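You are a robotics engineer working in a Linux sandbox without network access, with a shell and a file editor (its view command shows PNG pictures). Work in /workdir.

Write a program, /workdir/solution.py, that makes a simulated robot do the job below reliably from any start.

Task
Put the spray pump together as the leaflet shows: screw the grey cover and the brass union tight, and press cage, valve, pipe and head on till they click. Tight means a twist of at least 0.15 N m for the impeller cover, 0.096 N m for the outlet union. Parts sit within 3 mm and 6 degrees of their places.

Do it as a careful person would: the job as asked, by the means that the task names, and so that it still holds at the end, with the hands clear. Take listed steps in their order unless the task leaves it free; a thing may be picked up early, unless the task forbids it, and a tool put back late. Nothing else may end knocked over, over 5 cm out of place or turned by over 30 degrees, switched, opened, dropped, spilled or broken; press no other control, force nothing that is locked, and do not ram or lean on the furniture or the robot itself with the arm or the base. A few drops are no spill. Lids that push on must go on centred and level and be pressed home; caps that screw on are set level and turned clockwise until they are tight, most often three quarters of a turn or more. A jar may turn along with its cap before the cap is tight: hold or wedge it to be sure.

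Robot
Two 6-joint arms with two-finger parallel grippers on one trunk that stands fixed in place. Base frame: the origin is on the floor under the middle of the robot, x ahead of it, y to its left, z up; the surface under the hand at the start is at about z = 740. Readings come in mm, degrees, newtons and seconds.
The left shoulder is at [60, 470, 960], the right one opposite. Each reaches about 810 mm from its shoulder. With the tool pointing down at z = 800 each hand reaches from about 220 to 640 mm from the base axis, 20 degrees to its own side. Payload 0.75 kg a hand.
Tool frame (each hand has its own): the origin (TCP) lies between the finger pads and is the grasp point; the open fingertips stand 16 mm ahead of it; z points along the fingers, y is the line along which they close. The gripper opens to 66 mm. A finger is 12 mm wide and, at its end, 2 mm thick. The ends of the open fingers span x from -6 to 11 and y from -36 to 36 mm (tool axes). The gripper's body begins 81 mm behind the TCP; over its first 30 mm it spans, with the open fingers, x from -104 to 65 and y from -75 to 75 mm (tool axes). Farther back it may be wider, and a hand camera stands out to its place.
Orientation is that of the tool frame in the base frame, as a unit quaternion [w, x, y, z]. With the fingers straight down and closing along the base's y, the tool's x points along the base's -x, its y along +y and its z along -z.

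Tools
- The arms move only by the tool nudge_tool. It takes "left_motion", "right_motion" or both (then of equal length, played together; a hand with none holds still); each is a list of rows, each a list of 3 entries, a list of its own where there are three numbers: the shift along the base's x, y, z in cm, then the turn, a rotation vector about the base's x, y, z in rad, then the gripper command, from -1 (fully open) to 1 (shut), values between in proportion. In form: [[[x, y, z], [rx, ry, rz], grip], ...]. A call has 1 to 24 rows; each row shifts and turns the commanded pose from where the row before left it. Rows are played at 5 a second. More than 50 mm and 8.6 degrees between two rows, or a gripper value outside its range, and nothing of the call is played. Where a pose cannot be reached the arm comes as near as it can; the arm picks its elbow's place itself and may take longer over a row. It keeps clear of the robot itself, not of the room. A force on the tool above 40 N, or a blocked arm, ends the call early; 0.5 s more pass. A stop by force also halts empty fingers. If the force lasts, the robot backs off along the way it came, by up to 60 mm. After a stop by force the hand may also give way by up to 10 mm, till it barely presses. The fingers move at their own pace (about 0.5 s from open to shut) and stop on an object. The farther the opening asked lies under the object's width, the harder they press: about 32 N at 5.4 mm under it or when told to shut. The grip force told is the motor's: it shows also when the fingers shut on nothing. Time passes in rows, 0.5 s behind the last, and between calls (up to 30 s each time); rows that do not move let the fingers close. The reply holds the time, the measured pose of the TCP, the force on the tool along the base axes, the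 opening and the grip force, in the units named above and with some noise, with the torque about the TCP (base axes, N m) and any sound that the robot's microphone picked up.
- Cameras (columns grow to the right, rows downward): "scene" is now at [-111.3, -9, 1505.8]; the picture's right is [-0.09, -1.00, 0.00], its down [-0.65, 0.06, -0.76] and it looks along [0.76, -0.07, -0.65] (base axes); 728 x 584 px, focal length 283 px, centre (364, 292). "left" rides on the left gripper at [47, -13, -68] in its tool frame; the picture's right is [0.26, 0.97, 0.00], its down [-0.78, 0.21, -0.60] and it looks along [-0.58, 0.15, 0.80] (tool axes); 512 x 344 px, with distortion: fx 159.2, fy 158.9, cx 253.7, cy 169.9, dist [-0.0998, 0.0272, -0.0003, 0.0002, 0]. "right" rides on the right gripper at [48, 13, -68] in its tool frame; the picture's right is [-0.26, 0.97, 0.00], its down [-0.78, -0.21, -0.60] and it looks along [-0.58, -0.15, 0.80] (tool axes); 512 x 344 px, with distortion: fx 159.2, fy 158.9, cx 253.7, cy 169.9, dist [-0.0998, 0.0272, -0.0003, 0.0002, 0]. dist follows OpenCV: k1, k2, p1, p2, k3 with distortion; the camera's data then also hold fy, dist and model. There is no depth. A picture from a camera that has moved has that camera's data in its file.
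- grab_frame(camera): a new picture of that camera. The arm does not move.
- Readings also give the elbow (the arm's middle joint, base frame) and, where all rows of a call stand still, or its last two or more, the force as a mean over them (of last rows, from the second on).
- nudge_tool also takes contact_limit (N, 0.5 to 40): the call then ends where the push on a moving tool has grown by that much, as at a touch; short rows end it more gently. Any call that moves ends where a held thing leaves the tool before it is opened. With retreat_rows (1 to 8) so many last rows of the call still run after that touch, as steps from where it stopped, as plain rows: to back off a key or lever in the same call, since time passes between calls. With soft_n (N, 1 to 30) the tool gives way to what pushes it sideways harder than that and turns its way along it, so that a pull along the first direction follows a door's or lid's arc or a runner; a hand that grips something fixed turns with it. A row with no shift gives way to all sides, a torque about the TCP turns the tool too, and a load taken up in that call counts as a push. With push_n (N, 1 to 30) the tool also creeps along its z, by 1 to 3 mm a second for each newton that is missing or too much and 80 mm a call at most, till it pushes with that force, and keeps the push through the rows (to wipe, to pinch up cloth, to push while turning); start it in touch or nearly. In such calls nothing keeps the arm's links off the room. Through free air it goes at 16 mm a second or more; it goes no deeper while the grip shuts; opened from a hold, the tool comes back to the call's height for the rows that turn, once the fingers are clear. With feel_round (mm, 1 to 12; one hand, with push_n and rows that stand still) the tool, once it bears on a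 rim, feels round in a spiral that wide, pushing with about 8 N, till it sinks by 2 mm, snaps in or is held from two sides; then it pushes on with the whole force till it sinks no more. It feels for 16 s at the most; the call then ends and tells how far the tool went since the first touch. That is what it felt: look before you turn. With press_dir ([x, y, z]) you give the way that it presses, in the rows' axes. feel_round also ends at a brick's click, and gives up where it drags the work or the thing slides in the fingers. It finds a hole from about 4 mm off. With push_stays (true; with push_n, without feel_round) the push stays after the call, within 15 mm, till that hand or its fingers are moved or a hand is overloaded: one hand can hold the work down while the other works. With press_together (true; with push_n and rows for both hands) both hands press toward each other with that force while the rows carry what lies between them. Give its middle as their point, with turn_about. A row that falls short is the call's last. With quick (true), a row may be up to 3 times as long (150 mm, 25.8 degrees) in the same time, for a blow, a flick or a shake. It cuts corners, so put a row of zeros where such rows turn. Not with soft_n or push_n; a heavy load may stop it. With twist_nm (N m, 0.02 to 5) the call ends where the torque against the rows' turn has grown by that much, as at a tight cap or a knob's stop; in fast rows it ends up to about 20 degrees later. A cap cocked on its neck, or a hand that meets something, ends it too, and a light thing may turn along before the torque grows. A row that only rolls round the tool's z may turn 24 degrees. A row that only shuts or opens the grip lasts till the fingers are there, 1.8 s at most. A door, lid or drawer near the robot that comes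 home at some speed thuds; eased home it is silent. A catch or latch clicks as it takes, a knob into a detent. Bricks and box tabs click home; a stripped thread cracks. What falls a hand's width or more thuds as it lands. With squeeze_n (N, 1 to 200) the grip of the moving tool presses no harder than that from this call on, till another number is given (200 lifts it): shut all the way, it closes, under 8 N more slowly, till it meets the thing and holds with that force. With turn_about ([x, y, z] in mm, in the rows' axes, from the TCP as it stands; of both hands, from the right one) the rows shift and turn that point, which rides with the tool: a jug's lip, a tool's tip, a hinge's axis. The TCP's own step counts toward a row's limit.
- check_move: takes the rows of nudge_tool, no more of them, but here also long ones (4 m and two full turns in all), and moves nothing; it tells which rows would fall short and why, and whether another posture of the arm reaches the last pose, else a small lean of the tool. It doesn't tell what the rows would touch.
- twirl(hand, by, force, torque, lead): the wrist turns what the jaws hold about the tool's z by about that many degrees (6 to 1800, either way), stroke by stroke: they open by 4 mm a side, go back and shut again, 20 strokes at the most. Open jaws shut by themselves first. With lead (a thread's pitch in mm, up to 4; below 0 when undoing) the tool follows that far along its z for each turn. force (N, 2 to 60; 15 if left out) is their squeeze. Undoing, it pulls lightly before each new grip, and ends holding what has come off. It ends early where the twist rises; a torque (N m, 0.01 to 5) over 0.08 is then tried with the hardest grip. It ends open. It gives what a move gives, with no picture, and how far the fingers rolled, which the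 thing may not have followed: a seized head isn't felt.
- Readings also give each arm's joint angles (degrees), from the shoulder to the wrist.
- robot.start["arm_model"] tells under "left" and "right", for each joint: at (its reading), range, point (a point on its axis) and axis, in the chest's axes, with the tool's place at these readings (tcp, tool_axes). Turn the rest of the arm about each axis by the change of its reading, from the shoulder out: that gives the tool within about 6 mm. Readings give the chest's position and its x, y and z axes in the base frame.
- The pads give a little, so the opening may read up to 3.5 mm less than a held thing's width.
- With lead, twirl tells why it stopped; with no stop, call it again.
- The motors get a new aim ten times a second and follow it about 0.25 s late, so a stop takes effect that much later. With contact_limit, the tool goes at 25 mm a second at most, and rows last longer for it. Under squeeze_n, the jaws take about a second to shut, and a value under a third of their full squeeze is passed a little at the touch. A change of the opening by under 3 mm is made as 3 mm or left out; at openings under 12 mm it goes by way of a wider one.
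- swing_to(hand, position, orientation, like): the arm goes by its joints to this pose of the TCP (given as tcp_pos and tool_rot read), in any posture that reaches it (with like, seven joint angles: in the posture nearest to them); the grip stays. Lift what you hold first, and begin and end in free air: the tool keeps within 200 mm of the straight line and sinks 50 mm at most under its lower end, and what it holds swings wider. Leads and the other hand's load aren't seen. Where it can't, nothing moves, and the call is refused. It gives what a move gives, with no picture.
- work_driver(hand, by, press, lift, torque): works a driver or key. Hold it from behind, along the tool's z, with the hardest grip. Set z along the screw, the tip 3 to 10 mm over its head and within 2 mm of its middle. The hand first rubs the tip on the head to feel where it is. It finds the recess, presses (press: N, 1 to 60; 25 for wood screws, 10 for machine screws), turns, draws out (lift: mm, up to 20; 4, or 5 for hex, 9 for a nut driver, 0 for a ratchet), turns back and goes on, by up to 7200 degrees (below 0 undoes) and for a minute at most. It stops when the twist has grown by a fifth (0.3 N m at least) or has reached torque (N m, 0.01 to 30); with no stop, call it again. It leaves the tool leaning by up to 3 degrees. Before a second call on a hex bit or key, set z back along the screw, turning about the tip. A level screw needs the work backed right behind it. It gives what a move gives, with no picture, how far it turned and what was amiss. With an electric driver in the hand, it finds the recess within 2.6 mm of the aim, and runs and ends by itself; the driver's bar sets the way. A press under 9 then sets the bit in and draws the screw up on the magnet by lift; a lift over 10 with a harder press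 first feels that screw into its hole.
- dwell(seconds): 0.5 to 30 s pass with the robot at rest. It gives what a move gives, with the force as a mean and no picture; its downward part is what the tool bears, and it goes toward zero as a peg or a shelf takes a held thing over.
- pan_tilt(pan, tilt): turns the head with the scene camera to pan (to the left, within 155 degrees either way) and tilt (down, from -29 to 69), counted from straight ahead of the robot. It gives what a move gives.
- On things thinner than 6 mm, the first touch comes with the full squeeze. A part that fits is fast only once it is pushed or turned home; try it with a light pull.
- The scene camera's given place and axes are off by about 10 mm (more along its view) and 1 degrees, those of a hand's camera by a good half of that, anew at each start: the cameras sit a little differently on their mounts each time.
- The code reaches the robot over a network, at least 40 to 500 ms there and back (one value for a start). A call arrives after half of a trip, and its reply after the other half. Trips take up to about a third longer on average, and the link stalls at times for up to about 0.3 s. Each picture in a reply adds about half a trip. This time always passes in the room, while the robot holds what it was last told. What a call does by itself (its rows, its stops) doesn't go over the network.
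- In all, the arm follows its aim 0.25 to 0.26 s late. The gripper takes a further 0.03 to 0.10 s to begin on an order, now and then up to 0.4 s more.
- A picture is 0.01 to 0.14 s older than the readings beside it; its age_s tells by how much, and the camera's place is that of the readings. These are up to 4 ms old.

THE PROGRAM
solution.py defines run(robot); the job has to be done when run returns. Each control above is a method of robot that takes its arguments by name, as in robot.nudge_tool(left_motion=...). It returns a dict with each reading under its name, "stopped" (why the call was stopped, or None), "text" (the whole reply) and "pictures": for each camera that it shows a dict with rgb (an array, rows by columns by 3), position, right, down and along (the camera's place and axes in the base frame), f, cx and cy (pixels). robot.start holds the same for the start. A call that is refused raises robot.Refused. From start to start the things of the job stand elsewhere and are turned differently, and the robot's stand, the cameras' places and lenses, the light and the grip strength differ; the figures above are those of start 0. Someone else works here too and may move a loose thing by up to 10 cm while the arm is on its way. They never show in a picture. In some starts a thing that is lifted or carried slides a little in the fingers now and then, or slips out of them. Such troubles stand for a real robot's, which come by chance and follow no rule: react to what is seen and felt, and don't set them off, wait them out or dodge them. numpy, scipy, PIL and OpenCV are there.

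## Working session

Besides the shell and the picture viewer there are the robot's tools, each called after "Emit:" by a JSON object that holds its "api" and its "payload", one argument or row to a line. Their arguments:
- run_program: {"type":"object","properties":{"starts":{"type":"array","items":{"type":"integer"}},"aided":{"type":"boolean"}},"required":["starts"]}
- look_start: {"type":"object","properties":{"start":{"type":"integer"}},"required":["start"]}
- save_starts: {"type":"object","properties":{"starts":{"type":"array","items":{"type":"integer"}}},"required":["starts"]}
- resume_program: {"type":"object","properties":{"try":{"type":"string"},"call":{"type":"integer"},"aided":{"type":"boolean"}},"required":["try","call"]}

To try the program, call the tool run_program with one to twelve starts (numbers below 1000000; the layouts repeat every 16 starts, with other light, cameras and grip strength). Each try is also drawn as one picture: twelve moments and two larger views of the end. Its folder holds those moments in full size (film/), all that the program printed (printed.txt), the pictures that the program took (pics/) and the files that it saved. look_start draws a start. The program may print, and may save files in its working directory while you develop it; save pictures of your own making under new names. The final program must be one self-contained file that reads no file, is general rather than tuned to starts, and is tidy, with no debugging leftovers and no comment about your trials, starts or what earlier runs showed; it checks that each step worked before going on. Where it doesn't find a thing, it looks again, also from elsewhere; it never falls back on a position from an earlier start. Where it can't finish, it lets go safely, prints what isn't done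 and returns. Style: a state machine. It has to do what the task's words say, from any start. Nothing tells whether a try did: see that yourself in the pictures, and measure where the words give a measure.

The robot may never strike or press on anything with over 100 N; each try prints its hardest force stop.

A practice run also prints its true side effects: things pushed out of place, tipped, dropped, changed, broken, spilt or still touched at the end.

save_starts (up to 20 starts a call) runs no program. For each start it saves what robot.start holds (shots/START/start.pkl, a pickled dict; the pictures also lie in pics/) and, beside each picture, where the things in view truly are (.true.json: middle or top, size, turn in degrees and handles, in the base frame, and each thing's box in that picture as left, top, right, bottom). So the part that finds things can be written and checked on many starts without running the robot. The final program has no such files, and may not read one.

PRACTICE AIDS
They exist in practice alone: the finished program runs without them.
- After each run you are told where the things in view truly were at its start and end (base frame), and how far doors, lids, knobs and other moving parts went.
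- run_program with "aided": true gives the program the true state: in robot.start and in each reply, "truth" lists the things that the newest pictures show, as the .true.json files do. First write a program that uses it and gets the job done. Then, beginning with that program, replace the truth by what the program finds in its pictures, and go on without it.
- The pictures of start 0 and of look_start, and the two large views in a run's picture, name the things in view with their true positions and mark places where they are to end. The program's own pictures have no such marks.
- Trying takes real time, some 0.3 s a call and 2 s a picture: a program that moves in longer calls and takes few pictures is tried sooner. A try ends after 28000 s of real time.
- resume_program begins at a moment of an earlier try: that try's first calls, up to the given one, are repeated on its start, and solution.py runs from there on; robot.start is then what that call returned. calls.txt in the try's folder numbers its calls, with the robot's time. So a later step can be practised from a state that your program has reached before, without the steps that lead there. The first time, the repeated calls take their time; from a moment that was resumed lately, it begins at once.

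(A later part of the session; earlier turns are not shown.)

```bash
cd /workdir && cat src/f_plan.py
```

```text
# ------------------------------------------------------------------ the pump as the leaflet shows it

# Where a part is taken, and its width there. Soft parts are held at set openings, tried in turn, and not by force.
# Some grips only serve to turn a part over.
Grip = namedtuple("Grip", "height width openings x seats", defaults=[(0,), 0.0, True])
GRIPS = {"body": [Grip(59.5, 38.4, x=NECK)],
         "impeller": [Grip(43, 8.4), Grip(10, 15.4, seats=False)],
         "seal": [Grip(1.0, 51, (50.0, 49.6, 50.3, 49.2))],
         "cover": [Grip(28, 16.8)],
         "blue ring": [Grip(8.5, 41.4, (40.3, 39.3, 38))],
         "white ring": [Grip(7.5, 42, (40.8, 39.8, 38.5))],
         "cage": [Grip(22, 49.6)],
         "union": [Grip(16, 24.6)],
         "valve": [Grip(20, 20.4)],
         "pipe": [Grip(44, 17)],
         "head": [Grip(25.5, 37.8), Grip(8, 15.6, seats=False)]}

# The steps in their order. A part goes on the body's axis at x, led by the part that it is "on". Its foot enters its
# seat at one height, stops by itself at the next and is home at the last. Fingertips can press on its shoulder.
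Seat = namedtuple("Seat", "x on entry stop home fixing shoulder")
Shoulder = namedtuple("Shoulder", "height opening")
SEATS = {"impeller": Seat(NECK, "body", 38.5, 16, 16, None, Shoulder(31, 15)),
         "seal": Seat(NECK, "body", 62.7, 52.2, 52.2, None, Shoulder(3, 44)),
         "cover": Seat(NECK, "body", 62.7, 60, 55.5, "screw", None),
         "blue ring": Seat(NECK, "cover", 95, 68, 68, None, Shoulder(13, 27)),
         "white ring": Seat(NECK, "cover", 95, 81.5, 81.5, None, Shoulder(11.3, 27)),
         "cage": Seat(NECK, "cover", 93, 69, 68, "click", Shoulder(31, 20)),
         "union": Seat(OUTLET, "body", 55, 53, 47, "screw", None),
         "valve": Seat(OUTLET, "union", 81, 78, 69, "click", Shoulder(28.4, 13)),
         "pipe": Seat(OUTLET, "valve", 109, 98, 97, "click", Shoulder(56, 12)),
         "head": Seat(OUTLET, "pipe", 165, 163, 153, "click", Shoulder(30, 16))}

# Where the fingertips go to turn a part, its width there, its turn till it is home, and the twist (N m) to end with,
# which leaves a margin for the wrist's own friction.
Thread = namedtuple("Thread", "height width turn twist")
THREADS = {"cover": Thread(3.5, 52.2, 725, 0.42), "union": Thread(13.5, 24.6, 1075, 0.3)}

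# For setting a part down to take it anew: the tilt at which it is let go and the one at which it then rests.
LANDINGS = {"impeller": [(74, 74)], "seal": [(0, 0), (45, 0)], "cover": [(0, 0), (45, 0)], "blue ring": [(0, 0), (45, 0)],
            "white ring": [(0, 0), (45, 0)], "cage": [(0, 0), (25, 0), (90, 90)], "union": [(90, 90)], "valve": [(90, 90)],
            "pipe": [(90, 90)], "head": [(0, 0), (65, 62), (84, 62)]}

# Where both arms reach the pump well: the place of the body's neck, and the body's heading.
BENCH, BENCH_HEADING = np.array([285.0, 22.0, TABLE]), -90


# ------------------------------------------------------------------ planning

PAD = np.array([3.0, 0.0, 12.0])
SIGHT = unit([-0.3, 0.0, 1.0])
RELEASE = 9.0
TOOL_TURNS = [(slant, tool_axes(spin, slant)) for slant in range(-170, 190, 10) for spin in range(0, 360, 15)]

# A way to take a part: the slant is the tool's angle to the part's axis. Unless it is direct, the part is set down again.
Hold = namedtuple("Hold", "cost arm grip slant tool direct", defaults=[True])
Setting = namedtuple("Setting", "cost tool")
NO_SETTING = Setting(math.inf, None)


def cheapest(options):
    return sorted(options, key=lambda option: option[0])


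class Planner:
    """Chooses poses and ways that the arms can reach without touching anything."""

    def __init__(self, world):
        self.world = world

    def obstacles(self, arm, *but):
        return [part for part in self.world.known() if part.holder is not arm and part not in but]

    def room(self, points, parts, floor=TABLE):
        """The least distance of points from the table, the wall, the robot's base plate and the given parts."""
        least = min((points[:, 2] - floor).min(), (points[:, 1] + 590).min(),
                    np.maximum(points[:, 0] - 200, points[:, 2] - 840).min())
        for part in parts:
            if np.linalg.norm(points - part.middle, axis=1).min() < part.height / 2 + (95 if part.name == "body" else 50):
                least = min(least, part.distance(points, part.pose))
        return min(least, Solid.HALO - 1)

    def hand_room(self, T, gap, parts, floor=TABLE):
        """The room that the fingers and, with a wider margin, the hand's body have at a pose."""
        fingers, body = hand_points(round(min(gap, FULL_GAP)))
        return min(self.room(apply(T, fingers), parts, floor), self.room(apply(T, body), parts, floor) - 6)

    def strain(self, arm, T):
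        """How ill a tool pose suits the arm: infinite beyond its reach, and high where the leaflet may stand."""
        q = arm.joints_for(T, margin=3)
        if q is None:
            return math.inf
        near_limit = np.maximum(0, 15 - np.minimum(q - JOINT_LOW, JOINT_HIGH - q)).sum()
        too_far = (apply(T, hand_points(FULL_GAP)[1]) @ [1, 0, -0.36]).max() + 0.36 * TABLE - 680
        return (max(0, 70 - q[2]) ** 2 / 100 + near_limit / 3 + abs(q[3]) / 60 + abs(q[5]) / 120 + max(0, 30 - q[4]) / 4
                + max(0, too_far) / 2)

    def way(self, arm, T):
        """Joint angles along a way to a pose, over whatever stands between."""
        goal, load, parts = arm.joints_for(T, margin=-2), self.world.held(arm), self.obstacles(arm)
        if goal is None:
            raise Trouble("a pose is out of reach")
        points = np.vstack([*hand_points(round(max(arm.gap, arm.opening))), *([apply(load.local, load.rims)] if load else [])])

        def room_at(q):
            return self.room(apply(arm.forward(q), points), parts, TABLE + 25)

        def raised(q, by):
            above = arm.joints_for(shifted(arm.forward(q), by * UP))
            return q - [0, by / 9, 0, 0, 0, 0] if above is None else above

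        at_ends, ways = [room_at(arm.q), room_at(goal)], []
        for first, last in ((0, 0), (40, 0), (0, 40), (40, 40), (90, 40), (40, 90), (90, 90), (150, 150), (220, 220)):
            corners = [arm.q, raised(arm.q, first), raised(goal, last), goal]
            path = [q for a, b in zip(corners, corners[1:]) if norm(b - a) > 0.01 for q in arm.joint_path(b, a)] or [goal]
            wanted = np.minimum(20, np.minimum(at_ends[0] - 1 + 4 * np.arange(len(path)), at_ends[1] - 1 + 4 * np.arange(len(path))[::-1]))
            ways.append(((wanted - [room_at(q) for q in path]).max(), path))
            if ways[-1][0] <= 0:
                break
        return cheapest(ways)[0][1]

    def views(self, arm, target, distance, count, slope=0):
        """Tool poses, with their costs, from which the hand camera has a point in clear sight from sides that differ."""
        found, chosen = [], []
        for turn, lean, roll in itertools.product((-40, 0, 40), (-15, 0, 15, 30, 45), (-70, 0, 70)):
            R = tool_axes(arm.bearing(target) + turn, lean, roll)
            T = pose(R, target - R @ (SIGHT * distance + arm.mount[:3, 3]))
            cost = self.strain(arm, T) + abs(angle_between(R @ SIGHT, -UP) - slope) / 15
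            if cost < math.inf and self.hand_room(T, FULL_GAP, self.obstacles(arm), TABLE + 25) > 12:
                found.append(Setting(cost, T))
        for _ in range(min(count, len(found))):
            chosen.append(min(found, key=lambda view: view.cost + sum(
                max(0, 40 - angle_between(view.tool[:3, :3] @ SIGHT, other.tool[:3, :3] @ SIGHT)) / 5 for other in chosen)))
        return chosen

    def holds(self, arm, part, at, failed=()):
        """The best way to take a part that is at a pose, for each grip and slant. Ways that failed are shunned."""
        tilt, others, best = angle_between(at[:3, 2], UP), self.obstacles(arm, part), {}
        frame = at[:3, :3] if part.name == "body" else turn_onto(UP, at[:3, 2]) @ rot_z(heading_of(at[:3, 2]) if tilt > 5 else 0)
        floor = min(apply(at, part.rims)[:, 2].min(), BOARD)
        for grip, (index, (slant, R)) in itertools.product(GRIPS[part.name], enumerate(TOOL_TURNS)):
            R, key = frame @ R, (grip, index if part.name == "body" else slant)
            if abs(R[2, 1]) > 0.35 or R[2, 2] > -0.45:
                continue
            T = pose(R, apply(at, [grip.x, 0, grip.height]) - R @ PAD)
            fingers = hand_points(round(grip.width) + 2)[0]
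            sunk = max(0, floor + 1 - apply(T, fingers)[:, 2].min())
            T = shifted(T, sunk * UP)
            before = shifted(T, 22 * unit(UP - R[:, 2]))
            cost = max(self.strain(arm, T), self.strain(arm, shifted(T, 35 * UP))) + 12 * abs(R[2, 1]) + sunk
            cost += sum(8 * math.exp(-np.degrees(norm(to_rotvec(R @ U[:3, :3].T))) / 40) for U in failed)
            if part.name == "body":
                cost += 6 * abs(R[:, 0] @ at[:3, 0]) + (slant / 11) ** 2
            if sunk > 5 or cost >= best.get(key, NO_SETTING).cost or part.distance(apply(T, fingers), at) < 0:
                continue
            room = min(self.hand_room(U, grip.width + 16, others, floor - 8) for U in (T, before))
            cost += max(0, 8 - room) + 3 * max(0, -room) + max(0, BOSS + 7 - apply(T, hand_points(FULL_GAP)[1])[:, 2].min()) / 2
            if room > -4 and self.hand_room(T, grip.width, [], floor) > 0 and cost < best.get(key, NO_SETTING).cost:
                best[key] = Hold(cost, arm, grip, slant, T)
        return list(best.values())

    def setting(self, arm, part, local, width, at):
        """The best tool pose that brings a part, held at local, to a pose; a round part may be spun about its axis."""
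        options, best, others = [], NO_SETTING, self.obstacles(arm, part)
        for spin in (0,) if part.name == "body" else range(0, 360, 10):
            T = at @ pose(rot_z(spin)) @ inverse(local)
            if T[2, 2] < -0.2:
                options.append(Setting(max(self.strain(arm, T), self.strain(arm, shifted(T, 45 * UP))), T))
        for cost, T in cheapest(options):
            if cost >= best.cost:
                break
            room = self.hand_room(T, width + RELEASE, others, TABLE - 1)
            if room > 0 and cost + max(0, 4 - room) < best.cost:
                best = Setting(cost + max(0, 4 - room), T)
        return best

    def seating(self, arm, part, local, width):
        """The best tool pose for letting a part go at its seat. One that is not fixed may drop the last bit."""
        seat, best = SEATS[part.name], NO_SETTING
        for drop in (0,) if seat.fixing else (1, 4, 7, 11, 15):
            height = (seat.stop if seat.fixing == "screw" else seat.home) + drop
            if drop / 2 < best.cost and height < seat.entry - 1:
                cost, T = self.setting(arm, part, local, width, pose(p=self.world.body.point(height, seat.x)))
                best = cheapest([best, Setting(cost + drop / 2, T)])[0]
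        return best

    def spare_spot(self, arm, part):
        """A free place on the table that an arm reaches well."""
        others = self.obstacles(arm, part)
        spots = [np.array([x, -arm.sign * y, TABLE]) for x in (330, 360, 390) for y in range(150, 400, 30)]
        return min(spots, key=lambda spot: norm(spot[:2] - [380, -arm.sign * 220]) + sum(
            3 * max(0, (150 if other.name == "body" else 100) - norm((other.middle - spot)[:2])) for other in others))

    def landings(self, arm, part):
        """Poses at which a part may be set down, each with the cost of going on from there."""
        if part.name == "body":
            turns = [(off, rot_z(BENCH_HEADING + off)) for off in range(-180, 180, 10)]
            return [Setting(abs(off) / 4 + 15 * (abs(off) > 20), pose(R, BENCH - R[:, 0] * NECK)) for off, R in turns]
        spot, found = self.spare_spot(arm, part), []

        def lying(tilt, heading):
            R = rot_z(heading) @ rot_y(tilt)
            return pose(R, spot - R[:, 2] * [1, 1, 0] * part.height / 2 - UP * (part.rims @ R[2]).min())

        for tilt, rest in LANDINGS[part.name]:
            for heading in range(0, 360, 30) if tilt else (0,):
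                onward = [hold.cost + self.slant_cost(hold) for hold in self.holds(arm, part, lying(rest, heading))]
                found.append(Setting(12 + min(onward, default=math.inf) + abs(tilt - rest) / 5, lying(tilt, heading)))
        return found

    @staticmethod
    def slant_cost(hold):
        """A slanted tool presses less well, and with its camera on the lower side it also sees less well."""
        return (hold.slant / (12 if hold.slant > 0 else 14)) ** 2 if abs(hold.slant) <= 70 and hold.grip.seats else math.inf

    def choose(self, part, failed):
        """How to take a part: so that it can go to its seat, or else so that it can be set down more handily."""
        holds = cheapest(hold for arm in self.world.arms for hold in self.holds(arm, part, part.pose, failed))
        best = Hold(math.inf, None, None, None, None)
        for hold in [] if part.name == "body" else cheapest(hold._replace(cost=hold.cost + self.slant_cost(hold)) for hold in holds):
            if hold.cost < best.cost:
                cost = hold.cost + self.seating(hold.arm, part, inverse(hold.tool) @ part.pose, hold.grip.width).cost
                best = cheapest([best, hold._replace(cost=cost)])[0]
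        for arm in self.world.arms:
            own = [hold for hold in holds if hold.arm is arm]
            for onward, at in cheapest(self.landings(arm, part)) if own and own[0].cost + 14 < best.cost else ():
                for hold in itertools.takewhile(lambda hold: hold.cost + onward < best.cost, own):
                    cost = hold.cost + onward + self.setting(arm, part, inverse(hold.tool) @ part.pose, hold.grip.width, at).cost
                    best = cheapest([best, hold._replace(cost=cost, direct=False)])[0]
        if best.arm is None:
            raise Trouble("there is no way to take it")
        return best

    def laying(self, arm, part, width):
        """The best tool pose for setting the held part down; failing that, it keeps its attitude."""
        spot, best = self.spare_spot(arm, part), NO_SETTING
        for onward, at in cheapest(self.landings(arm, part)):
            if onward < best.cost:
                cost, T = self.setting(arm, part, part.local, width, at)
                best = cheapest([best, Setting(onward + cost, T)])[0]
        if best.tool is None:
            turn = rot_z(arm.bearing(spot) - arm.bearing(part.middle))
            return pose(turn, spot - turn @ part.middle) @ arm.pose
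        return best.tool

    def from_above(self, arm, part, point, gap):
        """The best turn of a tool that points straight down with its fingertips at a point."""
        options = [pose(tool_axes(heading), point + TIPS * UP) for heading in range(0, 360, 15)]
        others = self.obstacles(arm, part)
        return min(options, key=lambda T: self.strain(arm, T) + max(0, 8 - self.hand_room(T, gap, others)))[:3, :3]
```

```bash
cd /workdir && cat src/g_skills.py
```

```text
# ------------------------------------------------------------------ skills

class Hands:
    """Moves that are steered by what the hand cameras see and the joints feel."""

    def __init__(self, robot):
        self.world = World(robot)
        self.plan = Planner(self.world)
        self.body, self.busy = self.world.body, set(self.world.arms)

    # getting about

    def move(self, arm, path):
        stopped = arm.follow(path)
        if stopped:
            raise Trouble(f"the {arm.side} arm was stopped ({stopped})")

    def travel(self, arm, T):
        """Takes an arm to a pose, once the other is out of its way."""
        for other in self.busy - {arm}:
            self.park(other)
        self.busy.add(arm)
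        self.move(arm, self.plan.way(arm, T))

    def park(self, arm):
        arm.opening = FULL_GAP
        self.move(arm, self.plan.way(arm, pose(tool_axes(arm.sign * 15), [400, -arm.sign * 400, 950])))
        self.busy.discard(arm)

    def withdraw(self, arm, by=40):
        """Draws the hand back from what is between its fingers."""
        self.move(arm, arm.line_path(shifted(arm.pose, by * unit(1.5 * UP - arm.pose[:3, 2])), step=7))

    def steer(self, arm, goal, within, *parts, tries=3):
        """Looks and corrects until the tool is at the pose that goal() gives. Returns the parts that were seen."""
        def is_there(factor):
            return norm((arm.pose[:3, 3] - goal()[:3, 3]) * [1, 1, 0.3]) < within * factor

        seen = set()
        for _ in range(tries):
            seen.update(self.look(arm, *parts))
            if is_there(1):
                break
            for _ in range(4):
                if arm.inch(goal()) or is_there(0.8):
                    break
        return seen

    def approach(self, arm, T, step=5.0, within=1.3):
        """Closes in on a pose in short steps that keep to the line. Returns whether a touch ended it."""
        back = unit(arm.pose[:3, 3] - T[:3, 3])
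        back, stalls = UP if back[2] > 0.9 or norm(arm.pose[:3, 3] - T[:3, 3]) < 8 else back, 0

        def left():
            return (arm.pose[:3, 3] - T[:3, 3]) @ back

        for _ in range(40):
            before = left()
            if before < 1:
                break
            stride = min(step, max(2, before / 2))
            stopped = arm.inch(shifted(T, back * (before - stride)), upright=1.5)
            stalls = stalls + 1 if before - left() < 0.3 * stride else 0
            if stopped or arm.push > 9 or (stalls > 1 and arm.push > 4):
                return True
            for _ in range(2):
                on_line = shifted(T, back * left())
                if norm(arm.pose[:3, 3] - on_line[:3, 3]) > within:
                    arm.inch(on_line)
        return False

    # looking

    def look(self, arm, *first, hunt=False):
        """Takes a picture and returns the parts that it shows where they are believed to be."""
        picture, eye = self.world.snap(arm), arm.camera[:3, 3]
        near = [part for part in self.world.known() if part not in first and norm(part.middle - eye) < 330]
        near.sort(key=lambda part: norm(part.middle - eye))
        seen = [part for part in [*first, *near] if part.found and self.world.see(arm, picture, part)]
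        for part in first:
            if part.found and part not in seen and self.world.refind(arm, picture, part, *self.mishaps(arm, part)):
                seen.append(part)
        if hunt:
            self.world.hunt(arm, picture, seen)
        return seen

    def mishaps(self, arm, part):
        """Poses that a part may have got into unnoticed, and the spreads in mm and degrees about each."""
        if part is self.body and part.holder is None:
            return [part.pose @ pose(rot_z(turn)) for turn in range(-40, 41, 10)], [7, 7, 1], 5
        if part.holder is arm:
            pad = arm.pose @ pose(p=PAD)
            return [pad @ pose(rot_y(swing)) @ inverse(pad) @ part.pose for swing in (0, -15, 15, -32, 32, -50, 50)], 3.5, 7
        if part.holder is self.body:
            seat = SEATS[part.name]
            heights = {seat.home, seat.stop, seat.entry}
            upright = [pose(p=[seat.x, 0, height]) for height in heights]
            askew = [pose(rot_z(heading) @ rot_y(18), [seat.x, 0, seat.entry - 2]) for heading in range(0, 360, 60)]
            return [self.body.pose @ T for T in upright + askew], 2.5, 6
        return [part.pose], 5, 6

    def scan(self, point, distance, count, slope=0):
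        """Brings the camera that suits best to views of a point, one after the other, and yields its arm."""
        choices = [(arm, self.plan.views(arm, point, distance, count, slope)) for arm in self.world.arms]
        choices = [(np.mean([view.cost for view in views]) + norm(point - arm.shoulder) / 100 - 2 * (arm in self.busy), arm, views)
                   for arm, views in choices if views]
        for _, arm, views in cheapest(choices)[:1]:
            for view in views:
                arm.opening = FULL_GAP
                self.travel(arm, view.tool)
                yield arm

    def find(self, part, point, distance, count):
        """Looks about a point until a missing part is found."""
        for arm in self.scan(point, distance, count):
            self.look(arm, hunt=True)
            if part.found:
                break
        return part.found

    def confirm(self, part):
        """Whether a part is to be seen about where it is believed to be."""
        return any(part in self.look(arm, part) for arm in self.scan(part.middle, 200, 2))

    def inspect(self, part):
        """Looks from the side at a part that was left on the body. Returns whether it was seen there."""
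        sightings = 0
        for arm in self.scan(part.point(part.height * 0.7), 150, 3, slope=20 if part.name == "impeller" else 50):
            sightings += part in self.look(arm, self.body, part)
            if sightings == 2:
                break
        return sightings > 0

    # taking and letting go

    def take(self, part, hold, opening):
        """Closes the fingers on a part. The tool's pose follows the part's estimate on the way."""
        arm, grip, axis = hold.arm, hold.grip, part.axis
        offset = hold.tool[:3, 3] - part.point(grip.height, grip.x)

        def goal(back=0.0):
            turn = turn_onto(axis, part.axis)
            T = pose(turn @ hold.tool[:3, :3], part.point(grip.height, grip.x) + turn @ offset)
            return shifted(T, back * unit(UP - T[:3, 2]))

        arm.opening = min(grip.width + 16, FULL_GAP)
        self.travel(arm, goal(45))
        seen = set(self.look(arm, part))
        self.move(arm, arm.line_path(goal(22), step=8))
        if part not in seen | self.steer(arm, lambda: goal(22), 2.0, part, tries=2):
            raise Trouble("it is no longer where it was")
        self.approach(arm, goal())
        self.steer(arm, goal, 1.3, part, tries=2)
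        arm.open_to(opening, rows=4)
        self.world.loosen(part, [2, 2, 0.7], 4)
        self.world.hand_over(part, arm)
        self.world.assume(part, np.array([grip.x, 0, grip.height]), np.eye(3)[1], 0, 0.5)
        self.world.assume(part, None, np.eye(3)[1], 0, 1 / part.height)
        for other in self.world.known():
            if other.holder is None:
                self.world.loosen(other, [0.7, 0.7, 0], 0.5)
        self.look(arm, part)

    def check_hold(self, arm, grip, *others):
        """Makes sure that the part is still in the hand, and sees how it sits there."""
        part = self.world.held(arm)
        self.world.loosen(part, 0.7, 2)
        seen = self.look(arm, part, *others)
        firm = grip.openings == (0,) and abs(arm.gap - grip.width) < 4
        if arm.gap < grip.width / 2 or not (firm or part in seen):
            raise Trouble("it is not in the hand")
        return seen

    def let_go(self, arm, holder=None):
        part = self.world.held(arm)
        self.world.hand_over(part, holder)
        arm.open_to(arm.gap + RELEASE + 1, rows=3)
        self.world.loosen(part, [2, 2, 3], 4)
        self.withdraw(arm)

    def set_down(self, arm, grip):
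        """Sets the held part down on the table, where and how it suits best."""
        part = self.world.held(arm)
        T = self.plan.laying(arm, part, grip.width)

        def goal(above):
            return shifted(T, (TABLE + above - apply(T @ part.local, part.rims)[:, 2].min()) * UP)

        self.travel(arm, goal(45))
        self.check_hold(arm, grip)
        self.move(arm, arm.line_path(goal(10), step=6))
        self.approach(arm, goal(-1), step=3, within=4)
        self.let_go(arm)

    # fitting

    def station(self, part):
        """The point of a part's seat at the height of the body's foot, in line with the part that leads it."""
        seat = SEATS[part.name]
        point = self.body.point(0, seat.x)
        if seat.on != "body":
            leader = self.world.parts[seat.on]
            point[:2] = leader.point(leader.height)[:2]
        return point

    def standing(self, part):
        """How far a part's foot is off its seat's axis, and how high it is."""
        foot = part.pose[:3, 3] - self.station(part)
        return norm(foot[:2]), foot[2]

    def insert(self, arm, grip):
        """Lowers the held part into its seat, as far as it goes by itself."""
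        part = self.world.held(arm)
        seat = SEATS[part.name]
        T = self.plan.seating(arm, part, part.local, grip.width).tool
        if T is None:
            raise Trouble("it sits badly in the hand")
        last = (T @ part.local)[2, 3] - self.station(part)[2]
        marks = [self.body] + [self.world.parts[seat.on]] * (seat.on != "body")
        top = max(seat.entry, self.body.height, marks[-1].point(marks[-1].height)[2] - TABLE)

        def goal(height, aside=np.zeros(3)):
            R = turn_onto(T[:3, :3] @ part.local[:3, 2], UP) @ T[:3, :3]
            return pose(R, self.station(part) + aside + height * UP - R @ part.local[:3, 3])

        self.travel(arm, goal(top + 28))
        if self.body not in self.check_hold(arm, grip, self.body):
            raise Trouble("the body is not to be seen")
        self.move(arm, arm.line_path(goal(top + 9), step=6))
        self.steer(arm, lambda: goal(top + 7), 1.5, part, *marks, tries=2)
        inside = max(seat.stop - 1, seat.entry - 4.5)
        for aside in [np.zeros(3)] * 2 + [1.3 * rot_z(heading)[:, 0] for heading in (0, 180, 90, 270)]:
            self.approach(arm, goal(seat.entry + 2.5, aside), step=4)
            self.steer(arm, lambda: goal(seat.entry + 2.5, aside), 0.7, part, *marks)
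            touched = self.approach(arm, goal(inside, aside), step=2, within=0.8)
            self.check_hold(arm, grip, *marks)
            off, height = self.standing(part)
            is_low = height < seat.entry - 2 or (seat.stop > seat.entry - 4 and height < seat.entry + 1)
            if is_low and off < 2.5 and part.tilt < 10:
                break
            if touched:
                arm.press(0, part.middle)
            self.move(arm, arm.line_path(goal(seat.entry + 8), step=4))
        else:
            raise Trouble("it does not go in")
        if not touched:
            self.approach(arm, goal(max(last, seat.stop - 1)), step=4, within=2)

    def press(self, arm, point, forces, travel):
        """Presses harder and harder at a point that rides with the tool, until something clicks or gives too far."""
        own, start = apply(inverse(arm.pose), point), point
        for force in forces:
            if arm.clicked or start[2] - point[2] > travel + 4 or norm((start - point)[:2]) > 7:
                break
            stopped = arm.press(force, point)
            point = apply(arm.pose, own)
            if stopped:
                break
        arm.press(0, point)

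    def reach_down(self, arm, part, height, opening, roll=None):
        """Brings the open fingertips straight down to a height on a part that stands on the body; gives that goal."""
        R = self.plan.from_above(arm, part, part.point(height), opening)
        if roll is not None:
            R = R @ rot_z(roll - arm.solve(pose(R, part.point(height) + TIPS * UP))[5])

        def goal(above=0.0):
            return pose(R, part.point(height) + (TIPS + above) * UP)

        clear = part.height - height
        arm.opening = opening
        self.travel(arm, goal(clear + 30))
        self.look(arm, self.body, part)
        self.move(arm, arm.line_path(goal(clear + 8), step=6))
        self.steer(arm, lambda: goal(clear + 6), 1.0, self.body, part)
        self.approach(arm, goal(), step=4)
        return goal

    def nearest_arm(self, point):
        return min(self.world.arms, key=lambda arm: norm(point - arm.shoulder))

    def push_down(self, part, forces):
        """Presses a part down with the fingertips on its shoulder. Returns whether it clicked."""
        seat, arm = SEATS[part.name], self.nearest_arm(part.middle)
        arm.clicked = False
        self.reach_down(arm, part, seat.shoulder.height - 1, seat.shoulder.opening)
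        self.press(arm, arm.pose[:3, 3] - TIPS * UP, forces, self.standing(part)[1] - seat.home + 2)
        self.world.loosen(part, [1, 1, 4], 3)
        self.withdraw(arm)
        return arm.clicked

    def screw(self, part):
        """Turns a part clockwise, stroke by stroke, until it is tight. Returns the turn and the twist at its end."""
        thread, arm = THREADS[part.name], self.nearest_arm(part.middle)
        opening, turned, twist = min(thread.width + 9 + 5 * (part.name == "cover"), FULL_GAP), 0.0, 0.0
        goal = self.reach_down(arm, part, thread.height, opening, roll=-160)
        while twist < thread.twist and turned < thread.turn + 500:
            arm.roll(-160 - arm.q[5])
            self.steer(arm, goal, 1.0, self.body, part)
            arm.open_to(0)
            if abs(arm.gap - thread.width) > 4:
                arm.open_to(opening)
                raise Trouble("the fingers do not close on it")
            arm.press(10, part.middle)
            start = arm.q[5]
            if arm.roll(300, 12, twist_nm=0.16):
                twist = self.tighten(arm, part, thread.twist)
            turned += arm.q[5] - start
            arm.press(0, part.middle)
            arm.open_to(opening)
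            sunk = (arm.q[5] - start) / thread.turn * (SEATS[part.name].stop - SEATS[part.name].home)
            part.local = shifted(part.local, -UP * min(sunk, max(0, part.local[2, 3] - SEATS[part.name].home)))
            self.world.loosen(part, [0.3, 0.3, 1], 1)
            self.world.loosen(self.body, [2, 2, 0], 2.5)
        self.withdraw(arm)
        return turned, twist

    def tighten(self, arm, part, wanted):
        """Turns on slowly while the body is pressed to the table, and returns the twist that was reached."""
        arm.press(20, part.middle)
        twists = [0.0]
        while min(twists[-2:]) < wanted and max(twists) < wanted + 0.12 and len(twists) < 18 and arm.q_read[5] < 168:
            arm.roll(3 if twists[-1] < wanted else 1, 2)
            twists.append(arm.read("moment")[2])
        return max(twists)
```

```bash
cd /workdir && cat src/h_job.py; cat dev/harness.py; cat dev/lg.sh
```

```text
# ------------------------------------------------------------------ the job

SURVEY = [(560, -280), (560, -80), (560, 100), (560, 270)]
OUTSKIRTS = [(x, y) for x in (300, 470, 660) for y in (-450, -270, -90, 90, 270, 420)]
FIRM_PUSHES = (6, 10, 14, 18, 22, 26, 30, 34, 37)


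class Job:
    """The state machine. Each state is a method that returns the next state, or None at the end."""

    def __init__(self, robot):
        self.robot, self.hands = robot, Hands(robot)
        self.world, self.plan, self.body = self.hands.world, self.hands.plan, self.hands.body
        self.steps = [self.body] + [self.world.parts[name] for name in SEATS]
        self.fastened, self.done = set(), set()
        self.part, self.hold, self.failed_holds = self.body, None, []
        self.rounds = self.pushes = self.turned = 0

    def run(self):
        state = self.prepare
        while state is not None:
            try:
                state = state()
            except (Trouble, self.robot.Refused) as trouble:
                print(f"{self.part.name}: {trouble}")
                self.rounds += 1
                state = None if state == self.finish else self.finish if self.rounds > 16 else self.recover
        left = [part.name for part in self.steps[1:] if part not in self.done]
        print("Not done: " + ", ".join(left) if left else "The pump is put together.")

    def prepare(self):
        """Parks the arms and finds how their cameras sit."""
        for arm in self.world.arms:
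            arm.relax()
            self.hands.park(arm)
            sightings = 0
            for opening in (66, 42, 54, 30):
                if sightings < 2:
                    arm.open_to(opening, rows=3)
                    sightings += self.world.see_fingers(arm)
        return self.survey

    def survey(self):
        """Looks over the table for all the parts."""
        for x, y in SURVEY:
            for arm in self.hands.scan(np.array([x, y, BOARD]), 235, 2):
                self.hands.look(arm, hunt=True)
        return self.next_step

    def next_step(self):
        self.part = next((part for part in self.steps if part not in self.done), None)
        if self.part is None:
            self.part = self.body
            return self.finish
        self.failed_holds, self.rounds, self.pushes, self.turned = [], 0, 0, 0
        return self.locate

    def locate(self):
        """Finds the part afresh: where it was left or last seen, where it was glimpsed, and then all over the table."""
        part = self.part
        self.rounds += 1
        if self.rounds > 16:
            return self.finish
        if part.holder is self.body and self.hands.inspect(part):
            return self.assess
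        self.fastened.discard(part)
        return self.assess if self.search(part) else self.finish

    def search(self, part):
        """Follows each lead to a part with close views. Wide views give new leads, the nearest places first."""
        last = np.array([*SURVEY[1], BOARD]) if part.local is None else part.middle
        leads, followed = [] if part.local is None else [last], []
        for count, place in enumerate([last[:2], *sorted(SURVEY + OUTSKIRTS, key=lambda place: norm(last[:2] - place)), None]):
            for lead in leads:
                if part.found or all(norm(lead - other) > 30 for other in followed):
                    followed.append(lead)
                    self.world.forget(part)
                    if self.hands.find(part, np.minimum(lead, [9e9, 9e9, TABLE + 30]), 230 if part is self.body else 165, 3):
                        return True
            for other in self.world.known() if count == 1 else ():
                if other.holder is None and other is not self.body:
                    self.world.forget(other)
            if place is not None:
                self.hands.find(part, np.array([*place, BOARD]), 235, 2)
            guesses = sorted(part.guesses, key=lambda guess: -guess.merit)[:2]
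            leads = [part.middle] if part.found else [apply(guess.pose, UP * part.height / 2) for guess in guesses]
        return False

    def assess(self):
        """Decides from the part's place what it still needs."""
        part = self.part
        if part is self.body:
            heading = wrap(heading_of(part.pose[:3, 0]) - BENCH_HEADING)
            return self.accept if norm(part.point(0, NECK) - BENCH) < 30 and abs(heading) < 28 else self.fetch
        seat = SEATS[part.name]
        off, height = self.hands.standing(part)
        if off > 4.5 or part.tilt > 14 or not seat.home - 5 < height < seat.entry + 2:
            self.fastened.discard(part)
            return self.fetch
        if part.holder is None:
            self.world.hand_over(part, self.body)
        if height < seat.home + (3.5 if part in self.fastened else 2.5) and (seat.fixing is None or part in self.fastened):
            return self.accept
        if seat.fixing == "screw":
            return self.screw
        return self.push if self.pushes < 2 else self.fetch

    def accept(self):
        part = self.part
        self.done.add(part)
        if part is not self.body:
            seat = SEATS[part.name]
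            self.world.put(part, self.body.pose @ pose(p=[seat.x, 0, seat.home]), doubt([0.4, 0.4, 0.7], 0.7), self.body)
        return self.next_step

    def fetch(self):
        """Takes the part and lifts it clear."""
        part, self.pushes = self.part, 0
        self.world.hand_over(part, None)
        self.hold = hold = self.plan.choose(part, self.failed_holds)
        opening = hold.grip.openings[len(self.failed_holds) % len(hold.grip.openings)]
        self.failed_holds.append(hold.tool[:3, :3])
        self.hands.take(part, hold, opening)
        self.hands.move(hold.arm, hold.arm.line_path(shifted(hold.arm.pose, (55 if part is self.body else 40) * UP), step=6))
        self.hands.check_hold(hold.arm, hold.grip)
        self.failed_holds.pop()
        return self.insert if hold.direct else self.set_down

    def set_down(self):
        self.hands.set_down(self.hold.arm, self.hold.grip)
        return self.locate

    def insert(self):
        """Brings the part into its seat. One that clicks is pressed home before it is let go."""
        part, arm, seat = self.part, self.hold.arm, SEATS[self.part.name]
        arm.clicked = False
        self.hands.insert(arm, self.hold.grip)
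        if seat.fixing:
            self.hands.press(arm, part.middle, FIRM_PUSHES if seat.fixing == "click" else (6,), seat.stop - seat.home + 3)
            self.world.loosen(self.body, [1.5, 1.5, 0], 1.5)
        if seat.fixing == "click" and arm.clicked:
            self.fastened.add(part)
        self.hands.let_go(arm, self.body)
        self.expect_at_seat(part)
        return self.locate

    def expect_at_seat(self, part):
        seat = SEATS[part.name]
        height = seat.home if part in self.fastened else seat.stop
        self.world.put(part, pose(p=self.hands.station(part) + height * UP), doubt([1, 1, 2.5], 3), self.body)

    def screw(self):
        thread = THREADS[self.part.name]
        turned, twist = self.hands.screw(self.part)
        self.turned += turned
        print(f"{self.part.name}: turned by {self.turned:.0f} degrees to a twist of {twist:.2f} N m")
        if twist >= thread.twist:
            self.fastened.add(self.part)
        return self.locate

    def push(self):
        """Presses on a part that stands too high or has not clicked."""
        clicks = SEATS[self.part.name].fixing == "click"
        self.pushes += 1
        if self.hands.push_down(self.part, FIRM_PUSHES + (44,) * (self.pushes - 1) if clicks else (4, 7)) and clicks:
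            self.fastened.add(self.part)
        return self.locate

    def recover(self):
        """Frees the hands after trouble: a part that is still held is set down. Then makes sure of the body's place."""
        part = self.part
        for arm in self.world.arms:
            if part.holder is arm:
                self.failed_holds.append(self.hold.tool[:3, :3])
                try:
                    self.hands.move(arm, arm.line_path(shifted(arm.pose, 35 * UP), step=6))
                    self.hands.check_hold(arm, self.hold.grip)
                    self.hands.set_down(arm, self.hold.grip)
                except Trouble:
                    self.world.forget(part)
                    if part is not self.body and self.hands.standing(part)[0] < 40:
                        self.expect_at_seat(part)
            if arm in self.hands.busy and arm.pose[2, 3] < TABLE + 200:
                arm.open_to(max(arm.opening, arm.gap + RELEASE))
                self.hands.withdraw(arm)
        if part is not self.body and not self.hands.confirm(self.body):
            if not self.search(self.body):
                return self.finish
            if self.done == {self.body}:
                self.done.clear()
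                return self.next_step
        return self.locate

    def finish(self):
        for arm in self.world.arms:
            if self.world.held(arm) is not None:
                self.hands.let_go(arm)
            self.hands.park(arm)


def run(robot):
    Job(robot).run()
"logging wrapper round sol.Job; writes log.txt / log.pkl / trace.pkl / checkpoints in the try's folder"
import sys,pickle,os,re,time,traceback; sys.path.insert(0,'/workdir/dev')
from viz import *
import sol
class Count:
    def __init__(s,robot): s.r=robot; s.n=0; s.g=0; s.start=robot.start; s.Refused=robot.Refused; s.tr={}; s.last=None; s.eat(robot.start); s.note=None
    def eat(s,r):
        for t in r.get('truth',[]) or []:
            if t['name'] in NAMES: s.tr[NAMES[t['name']]]=dict(t,n=s.n)
    def __getattr__(s,k):
        def f(**kw):
            s.n+=1; s.g+=k=='grab_frame'; r=getattr(s.r,k)(**kw); s.eat(r); s.last=r
            x=[l for l in r['text'].split('\n') if not re.match(r'(left|right)[_ ]|time|chest|head pan|truth|\s*$',l)]
            if k!='grab_frame' and (x or r['stopped']) and s.note: s.note('    !',k,r['stopped'] or '',' | '.join(x)[:150])
            return r
        return f
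def relink(J,rb):
    J.robot=J.world.robot=rb
    for a in J.world.arms: a.robot=rb
def run(robot,resume=None,first=None):
    rb=Count(robot); log=[]; trace=[]; out=open('log.txt','w'); t0=time.process_time()
    if resume:
        J,rb.n,tr=pickle.load(open(resume,'rb')); rb.tr={**tr,**rb.tr}; relink(J,rb)
    else: J=Job(rb)
    W=J.world; H=J.hands
    def note(*a): print('[%d]'%rb.n,*a,file=out,flush=True)
    rb.note=note
    def rel(p):
        t=rb.tr.get(p.name); b=rb.tr.get('body'); s=''
        if p.local is None: return 'unknown'
        c=p.point(TH[p.name]/2)
        if p.name!='body' and W.body.local is not None and norm((c-W.body.point(0,SEATS[p.name].x))[:2])<30:
            x=SEATS[p.name].x; s='est%s/%.0f'%(c-W.body.point(TH[p.name]/2,x),p.tilt)
            if t and b: s+=' true%s/%d'%(np.array(t['centre'])-np.r_[b['centre'][:2],740+TH[p.name]/2]-rot_z(b['yaw'])[:,0]*x,t['tilt'])
        else:
            s='est%s/%.0f/%.0f'%(c.round(),p.tilt,heading_of(p.pose[:3,0] if p.name=='body' else p.axis))
            if t: s+=' true%s/%d/%d'%(np.array(t['centre']),t['tilt'],t['yaw'] if p.name=='body' else wrap(t['yaw']-90))
        return s+('(old)' if t and rb.n-t['n']>3 else '')
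    def wrapm(cls,name,after=None,before=None):
        f0=getattr(cls,name)
        def f(s,*a,**k):
            if before: before(s,*a,**k)
            r=f0(s,*a,**k)
            if after: after(r,s,*a,**k)
            return r
        f.__name__=name; setattr(cls,name,f)
    def snapped(p,s,arm,blank=True):
        log.append(dict(n=rb.n,g=rb.g,truth=rb.last.get('truth'),side=arm.side,gap=arm.gap,mount=arm.mount.copy(),q=arm.q,cam=arm.camera,fits={},parts={q.name:q.pose for q in W.known()},shot={k:v for k,v in rb.last['pictures'][arm.side].items() if k!='rgb'}))
    wrapm(World,'snap',snapped)
    def rated(r,s,pic,part,fit):
        old=log[-1]['fits'].get(part.name)
        if old is None or r>old[4]: log[-1]['fits'][part.name]=(fit.pose,fit.agreement,fit.size,fit.surprise,r)
    wrapm(World,'rating',rated)
    def fits(*ps): return ' '.join('%s %.2f/%.0f/%.1f'%(p.name[:4],*log[-1]['fits'][p.name][1:4]) for p in ps if p.name in log[-1]['fits'])
    wrapm(World,'see_fingers',lambda r,s,a: r or note('  fingers NOT seen',a.side))
    wrapm(World,'adopt',lambda r,s,arm,pic,p,*a,**k: note('  adopt',p.name,rel(p)))
    wrapm(World,'refind',lambda r,s,arm,pic,p,*a,**k: r or note('  unseen',p.name,fits(p)))
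    wrapm(Planner,'choose',lambda h,s,p,f: note('  hold',h.arm.side,'slant',h.slant,'cost %.0f'%h.cost,'direct' if h.direct else 'stage',h.grip.height))
    def inhand(p): return 'pad%s axis%s'%(apply(inverse(p.local),PAD),(p.local[:3,2]*57).round())
    wrapm(Hands,'take',lambda r,s,p,h,o: note('  took gap',h.arm.gap,'F',h.arm.push,inhand(p),fits(p)))
    wrapm(Hands,'check_hold',lambda r,s,a,g,*o: note('  held gap',a.gap,'F',a.push,rel(W.held(a)),inhand(W.held(a)),fits(W.held(a),*o)))
    wrapm(Hands,'approach',lambda r,s,a,T,**k: r and note('  touch F',np.array(a.read('wrist_force')),'short by',a.pose[:3,3]-T[:3,3]))
    wrapm(Hands,'tighten',lambda r,s,a,p,w: note('  tighten',r,'q5 %.0f'%a.q[5]))
    wrapm(Arm,'press',lambda r,a,f,at,**k: f and note('    press',f,np.array(a.read('wrist_force')),a.pose[:3,3]))
    play0=Arm.play
    def play(a,aims,**k):
        e=dict(side=a.side,who=sys._getframe(1).f_code.co_name+'<'+sys._getframe(2).f_code.co_name,c0=a.command.copy(),q0=a.q_read.copy(),droop=a.droop.copy(),t0=a.readings['time'],cmds=[q-a.offset+a.droop for q in aims[-1:]],p0=a.pose)
        r=play0(a,aims,**k); e.update(n=rb.n,q1=a.q_read.copy(),t1=a.readings['time'],p1=a.pose,F=np.array(a.read('wrist_force')),M=np.array(a.read('moment')),gap=a.gap,stop=r,goal=sys._getframe(1).f_locals.get('T')); trace.append(e); return r
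    Arm.play=play
    def state(name):
        f0=getattr(Job,name)
        def f(s):
            if name=='next_step':
                relink(J,None); W.arms[0].readings.pop('pictures',None); pickle.dump((J,rb.n,rb.tr),open('ck_%d.pkl'%rb.n,'wb')); relink(J,rb)
                pickle.dump(log,open('log.pkl','wb')); pickle.dump(trace,open('trace.pkl','wb'))
            else: note(name.upper(),J.part.name,rel(J.part) if name in('assess','recover') else 't=%.0f cpu=%.0f'%(W.arms[0].readings['time'],time.process_time()-t0))
            try: return f0(s)
            except (Trouble,rb.Refused) as e: note('TROUBLE',name,e); raise
        f.__name__=name; setattr(Job,name,f)
    for n in 'prepare survey next_step locate assess accept fetch set_down insert screw push recover finish'.split(): state(n)
    if resume: Job.prepare=first or (lambda s:s.next_step)
    try: J.run()
    except Exception: note(traceback.format_exc()); raise
    finally: pickle.dump(log,open('log.pkl','wb')); pickle.dump(trace,open('trace.pkl','wb'))
#!/bin/bash
# lg.sh RUNDIR from to [all]
awk -v a=${2:-0} -v b=${3:-99999} '{n=$1; gsub(/[\[\]]/,"",n); if (n+0>=a && n+0<=b) print}' /workdir/runs/$1/log.txt | grep -v "LOCATE\|ACCEPT" | if [ -z "$4" ]; then grep -v "  press [0-9]"; else cat; fi | sed 's/; the commanded pose.*//; s/  */ /g; s/\[ /[/g; s/ \]/]/g; s/\. / /g; s/\.\]/]/g; s/ cpu=[0-9]*//; s/nudge_tool //' | cut -c1-170
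```

```bash
cd /workdir && grep -n "FETCH\|SET_DOWN" runs/046_start32/log.txt | head -30; dev/lg.sh 046_start32 800 1130
```

```text
17:[34] FETCH body t=81 cpu=17
21:[50] SET_DOWN body t=105 cpu=19
31:[68] FETCH impeller t=150 cpu=21
44:[143] FETCH seal t=257 cpu=24
57:[186] FETCH cover t=323 cpu=27
82:[317] FETCH blue ring t=527 cpu=32
97:[386] FETCH white ring t=633 cpu=36
111:[449] FETCH cage t=725 cpu=39
133:[520] FETCH union t=832 cpu=42
137:[540] SET_DOWN union t=862 cpu=43
143:[555] FETCH union t=888 cpu=44
168:[687] FETCH valve t=1111 cpu=53
213:[881] FETCH valve t=1379 cpu=65
251:[1028] FETCH valve t=1580 cpu=75
274:[1084] FETCH pipe t=1667 cpu=81
300:[1176] FETCH head t=1805 cpu=88
[804] touch F [2.7 3.3 5.8] short by [-0.8 0.8 2.1]
[805] unseen union unio 0.23/13/0.4
[810] unseen union unio 0.49/16/0.8
[815] unseen union unio 0.67/12/0.7
[828] touch F [1.4 -1.3 7.4] short by [-0.1 -0.1 9.1]
[829] adopt union est[5 -1 46.6]/4 true[-0 1.3 47]/0
[829] held gap 20.0 F 7.4 est[4.6 0.1 85.3]/2 true[6 0.3 83]/11 pad[-6.5 0 11.4] axis[38 -0 -43] valv 0.50/62/0.9 body 0.92/37/0.3 unio 0.79/14/2.0
[836] touch F [-2.4 -4.7 5.6] short by [0.2 0.1 2.1]
[837] unseen union unio 0.26/13/0.4
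[842] unseen union unio 0.59/14/0.7
[847] adopt valve est[6.1 -1.2 83]/2 true[7 -0.7 82]/6
[847] unseen union unio 0.29/13/0.4
[855] touch F [2.9 -4 14.1] short by [1.5 -1.6 5.5]
[856] unseen union unio 0.25/9/0.2
[856] held gap 20.0 F 14.1 est[6.5 -3.3 82.1]/1 true[7 -2.7 82]/2 pad[-5.2 0.7 12.8] axis[38 -2 -42] valv 0.65/59/1.3 body 0.94/47/0.7 unio 0.25/9/0.2
[858] TROUBLE insert it does not go in
[858] RECOVER valve est[4 -0 85.7]/0 true[5 0.3 85]/2
[860] held gap 20.0 F -3.8 est[5.6 1.4 122]/1 true[6 2.3 121]/3 pad[-5.1 0.8 12.3] axis[38 -3 -43] valv 0.63/60/0.7
[862] held gap 20.0 F 0.7 est[388 -210 796]/91/118 true[384 -210 796]/93/115 pad[-4.7 0.6 12.4] axis[39 -2 -42] valv 0.85/35/1.0
[870] touch F [-0.2 2.4 9.7] short by [0.1 -0.1 1.6]
[881] adopt valve est[392 -210 749]/83/124 true[385 -210 751]/90/119
[881] ASSESS valve est[392 -210 749]/83/124 true[385 -210 751]/90/119
[881] FETCH valve t=1379
[881] hold right slant -40 cost 17 direct 20
[897] took gap 20.0 F 1.7 pad[2.2 0.6 20.5] axis[37 1 -44] valv 0.57/14/1.6
[899] held gap 20.0 F -2.6 est[390 -211 789]/86/120 true[386 -209 790]/90/120 pad[3.2 0.7 20.6] axis[38 3 -42] valv 0.71/32/1.4
[899] INSERT valve t=1408
[901] held gap 20.0 F 1.5 est[7.8 1.5 111.6]/2 true[9 2.3 111]/5 pad[3.5 0.3 20.2] axis[39 3 -42] valv 0.64/47/0.8 body 1.00/14/0.4
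[913] touch F [-0.4 -2.7 5.3] short by [0.6 0.2 5.7]
[914] unseen union unio 0.35/19/0.3
[914] held gap 20.0 F 5.3 est[3.8 -0.8 82.4]/0 true[4 0.3 82]/3 pad[3.7 0.1 19.7] axis[39 3 -42] valv 0.65/49/0.3 body 0.81/21/0.1 unio 0.35/19/0.3
[924] unseen union unio 0.42/21/0.1
[933] touch F [1.5 0.6 5] short by [-0.3 0.5 6.3]
[934] unseen union unio 0.39/21/0.8
[934] held gap 20.0 F 5.0 est[2.8 -0.4 82.8]/2 true[3 0.3 82]/5 pad[3.9 0 19.4] axis[39 3 -41] valv 0.54/48/0.3 body 0.76/21/0.2 unio 0.39/21/0.8
[946] unseen union unio 0.25/20/0.7
[951] unseen union unio 0.26/19/0.4
[955] touch F [1.6 -0.3 6.3] short by [-0 0.2 6]
[956] unseen union unio 0.29/20/0.6
[956] held gap 20.0 F 6.3 est[4.7 -1 82.9]/1 true[5 0.3 82]/3 pad[3.9 -0 19.2] axis[39 3 -42] valv 0.56/47/0.2 body 0.90/21/0.3 unio 0.29/20/0.6
[961] unseen union unio 0.46/17/0.7
[965] unseen union unio 0.68/13/1.7
[973] touch F [0.7 -0.1 5.7] short by [-0.1 0.3 6.6]
[974] unseen union unio 0.64/14/0.9
[974] held gap 20.0 F 5.7 est[1.9 -0.9 83.3]/1 true[2 -0.7 82]/5 pad[3.9 -0 19.1] axis[39 3 -42] valv 0.57/47/0.0 body 0.87/23/0.5 unio 0.64/14/0.9
[985] unseen union unio 0.33/19/0.7
[987] unseen union unio 0.46/18/0.8
[993] touch F [1.3 -3.3 7.9] short by [1 0 6.3]
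[994] unseen union unio 0.27/21/0.8
[994] held gap 20.0 F 7.9 est[3.9 0.4 83]/0 true[4 0.3 82]/3 pad[3.9 0 19.1] axis[39 3 -42] valv 0.60/48/0.2 body 0.89/19/0.2 unio 0.27/21/0.8
[1006] touch F [2.6 -0.8 5.2] short by [-0 -0.4 6.8]
[1007] held gap 20.0 F 5.2 est[3.4 -2.5 83]/1 true[3 -2.7 82]/5 pad[3.9 0 19.1] axis[39 2 -42] valv 0.54/48/0.1 body 0.78/32/0.2 unio 0.94/18/0.9
[1009] TROUBLE insert it does not go in
[1009] RECOVER valve est[2.4 -2.4 90.6]/0 true[3 -1.7 89]/4
[1011] held gap 20.0 F -2.5 est[2.8 -2.1 125.7]/1 true[3 -1.7 124]/4 pad[4.1 -0.2 18.6] axis[38 3 -42] valv 0.70/48/0.7
[1013] held gap 20.0 F 1.3 est[394 -210 809]/2/-76 true[389 -209 807]/4/175 pad[4.1 -0.1 18] axis[37 3 -43] valv 0.70/47/0.7
[1018] touch F [-1.2 -2.6 5.8] short by [0.5 0.3 3.8]
[1028] adopt valve est[391 -210 763]/1/-135 true[388 -208 760]/0/173
[1028] ASSESS valve est[391 -210 763]/1/-135 true[388 -208 760]/0/173
[1028] FETCH valve t=1580
[1028] hold right slant 0 cost 1 direct 20
[1046] took gap 20.0 F 3.9 pad[0.4 -0.2 18.8] axis[1 0 -57] valv 0.63/53/0.7
[1048] held gap 20.0 F -2.7 est[395 -208 799]/1/-88 true[390 -206 798]/0/173 pad[0.3 -0.1 18.3] axis[2 1 -57] valv 0.70/51/0.8
[1048] INSERT valve t=1608
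[1050] held gap 20.0 F -0.4 est[0.6 -1.8 109.5]/1 true[-0 -0.7 108]/1 pad[-0 0.1 17.9] axis[2 1 -57] valv 0.62/52/0.6 body 0.78/78/0.7
[1052] adopt union est[0.1 0.7 51.4]/5 true[-0 0.3 47]/0
[1065] touch F [-2.5 -6.6 7.9] short by [0.2 -0.2 2.5]
[1066] held gap 20.0 F 7.9 est[-0.3 -0.6 79.5]/0 true[1.5 -0.2 77]/1 pad[-0.3 0.6 16.8] axis[2 1 -57] valv 0.69/51/0.4 body 0.76/80/0.7 unio 0.92/25/0.5
[1073] ! heard: snap
[1080] ASSESS valve est[-0.2 -0.8 72.5]/1 true[0.5 -0.2 69]/1
[1084] adopt pipe est[604 -215 782]/0/-143 true[599 -213 783]/0/174
[1084] ASSESS pipe est[604 -215 782]/0/-143 true[599 -213 783]/0/174
[1084] FETCH pipe t=1667
[1084] hold right slant 20 cost 3 direct 44
[1099] took gap 15.2 F 2.1 pad[-0.1 0 44] axis[-19 0 -54] pipe 0.84/65/0.6
[1101] held gap 15.2 F -2.9 est[606 -214 815]/2/30 true[599 -213 815]/1/173 pad[-0.3 -0.1 44.1] axis[-20 0 -54] pipe 0.90/65/0.2
[1101] INSERT pipe t=1693
[1103] held gap 15.2 F -1.1 est[2.6 -2.1 142.5]/1 true[3.5 -2.2 143]/2 pad[-0.3 0.1 43.9] axis[-20 1 -53] pipe 0.75/65/0.5 body 0.87/165/0.9
[1118] adopt valve est[4.7 5.4 77.7]/11 true[0.5 -0.2 69]/1
[1118] held gap 15.2 F 0.5 est[0.7 0 105.4]/3 true[1.5 0.8 105]/2 pad[0.1 0.3 43.7] axis[-22 -0 -53] pipe 0.85/65/1.5 body 0.83/164/0.4 valv 0.70/43/0.9
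[1120] adopt valve est[0.7 0.3 79.6]/1 true[2.5 3.8 75]/4
[1125] adopt valve est[-0.2 -0.7 72.7]/5 true[0.1 0.3 69]/0
```

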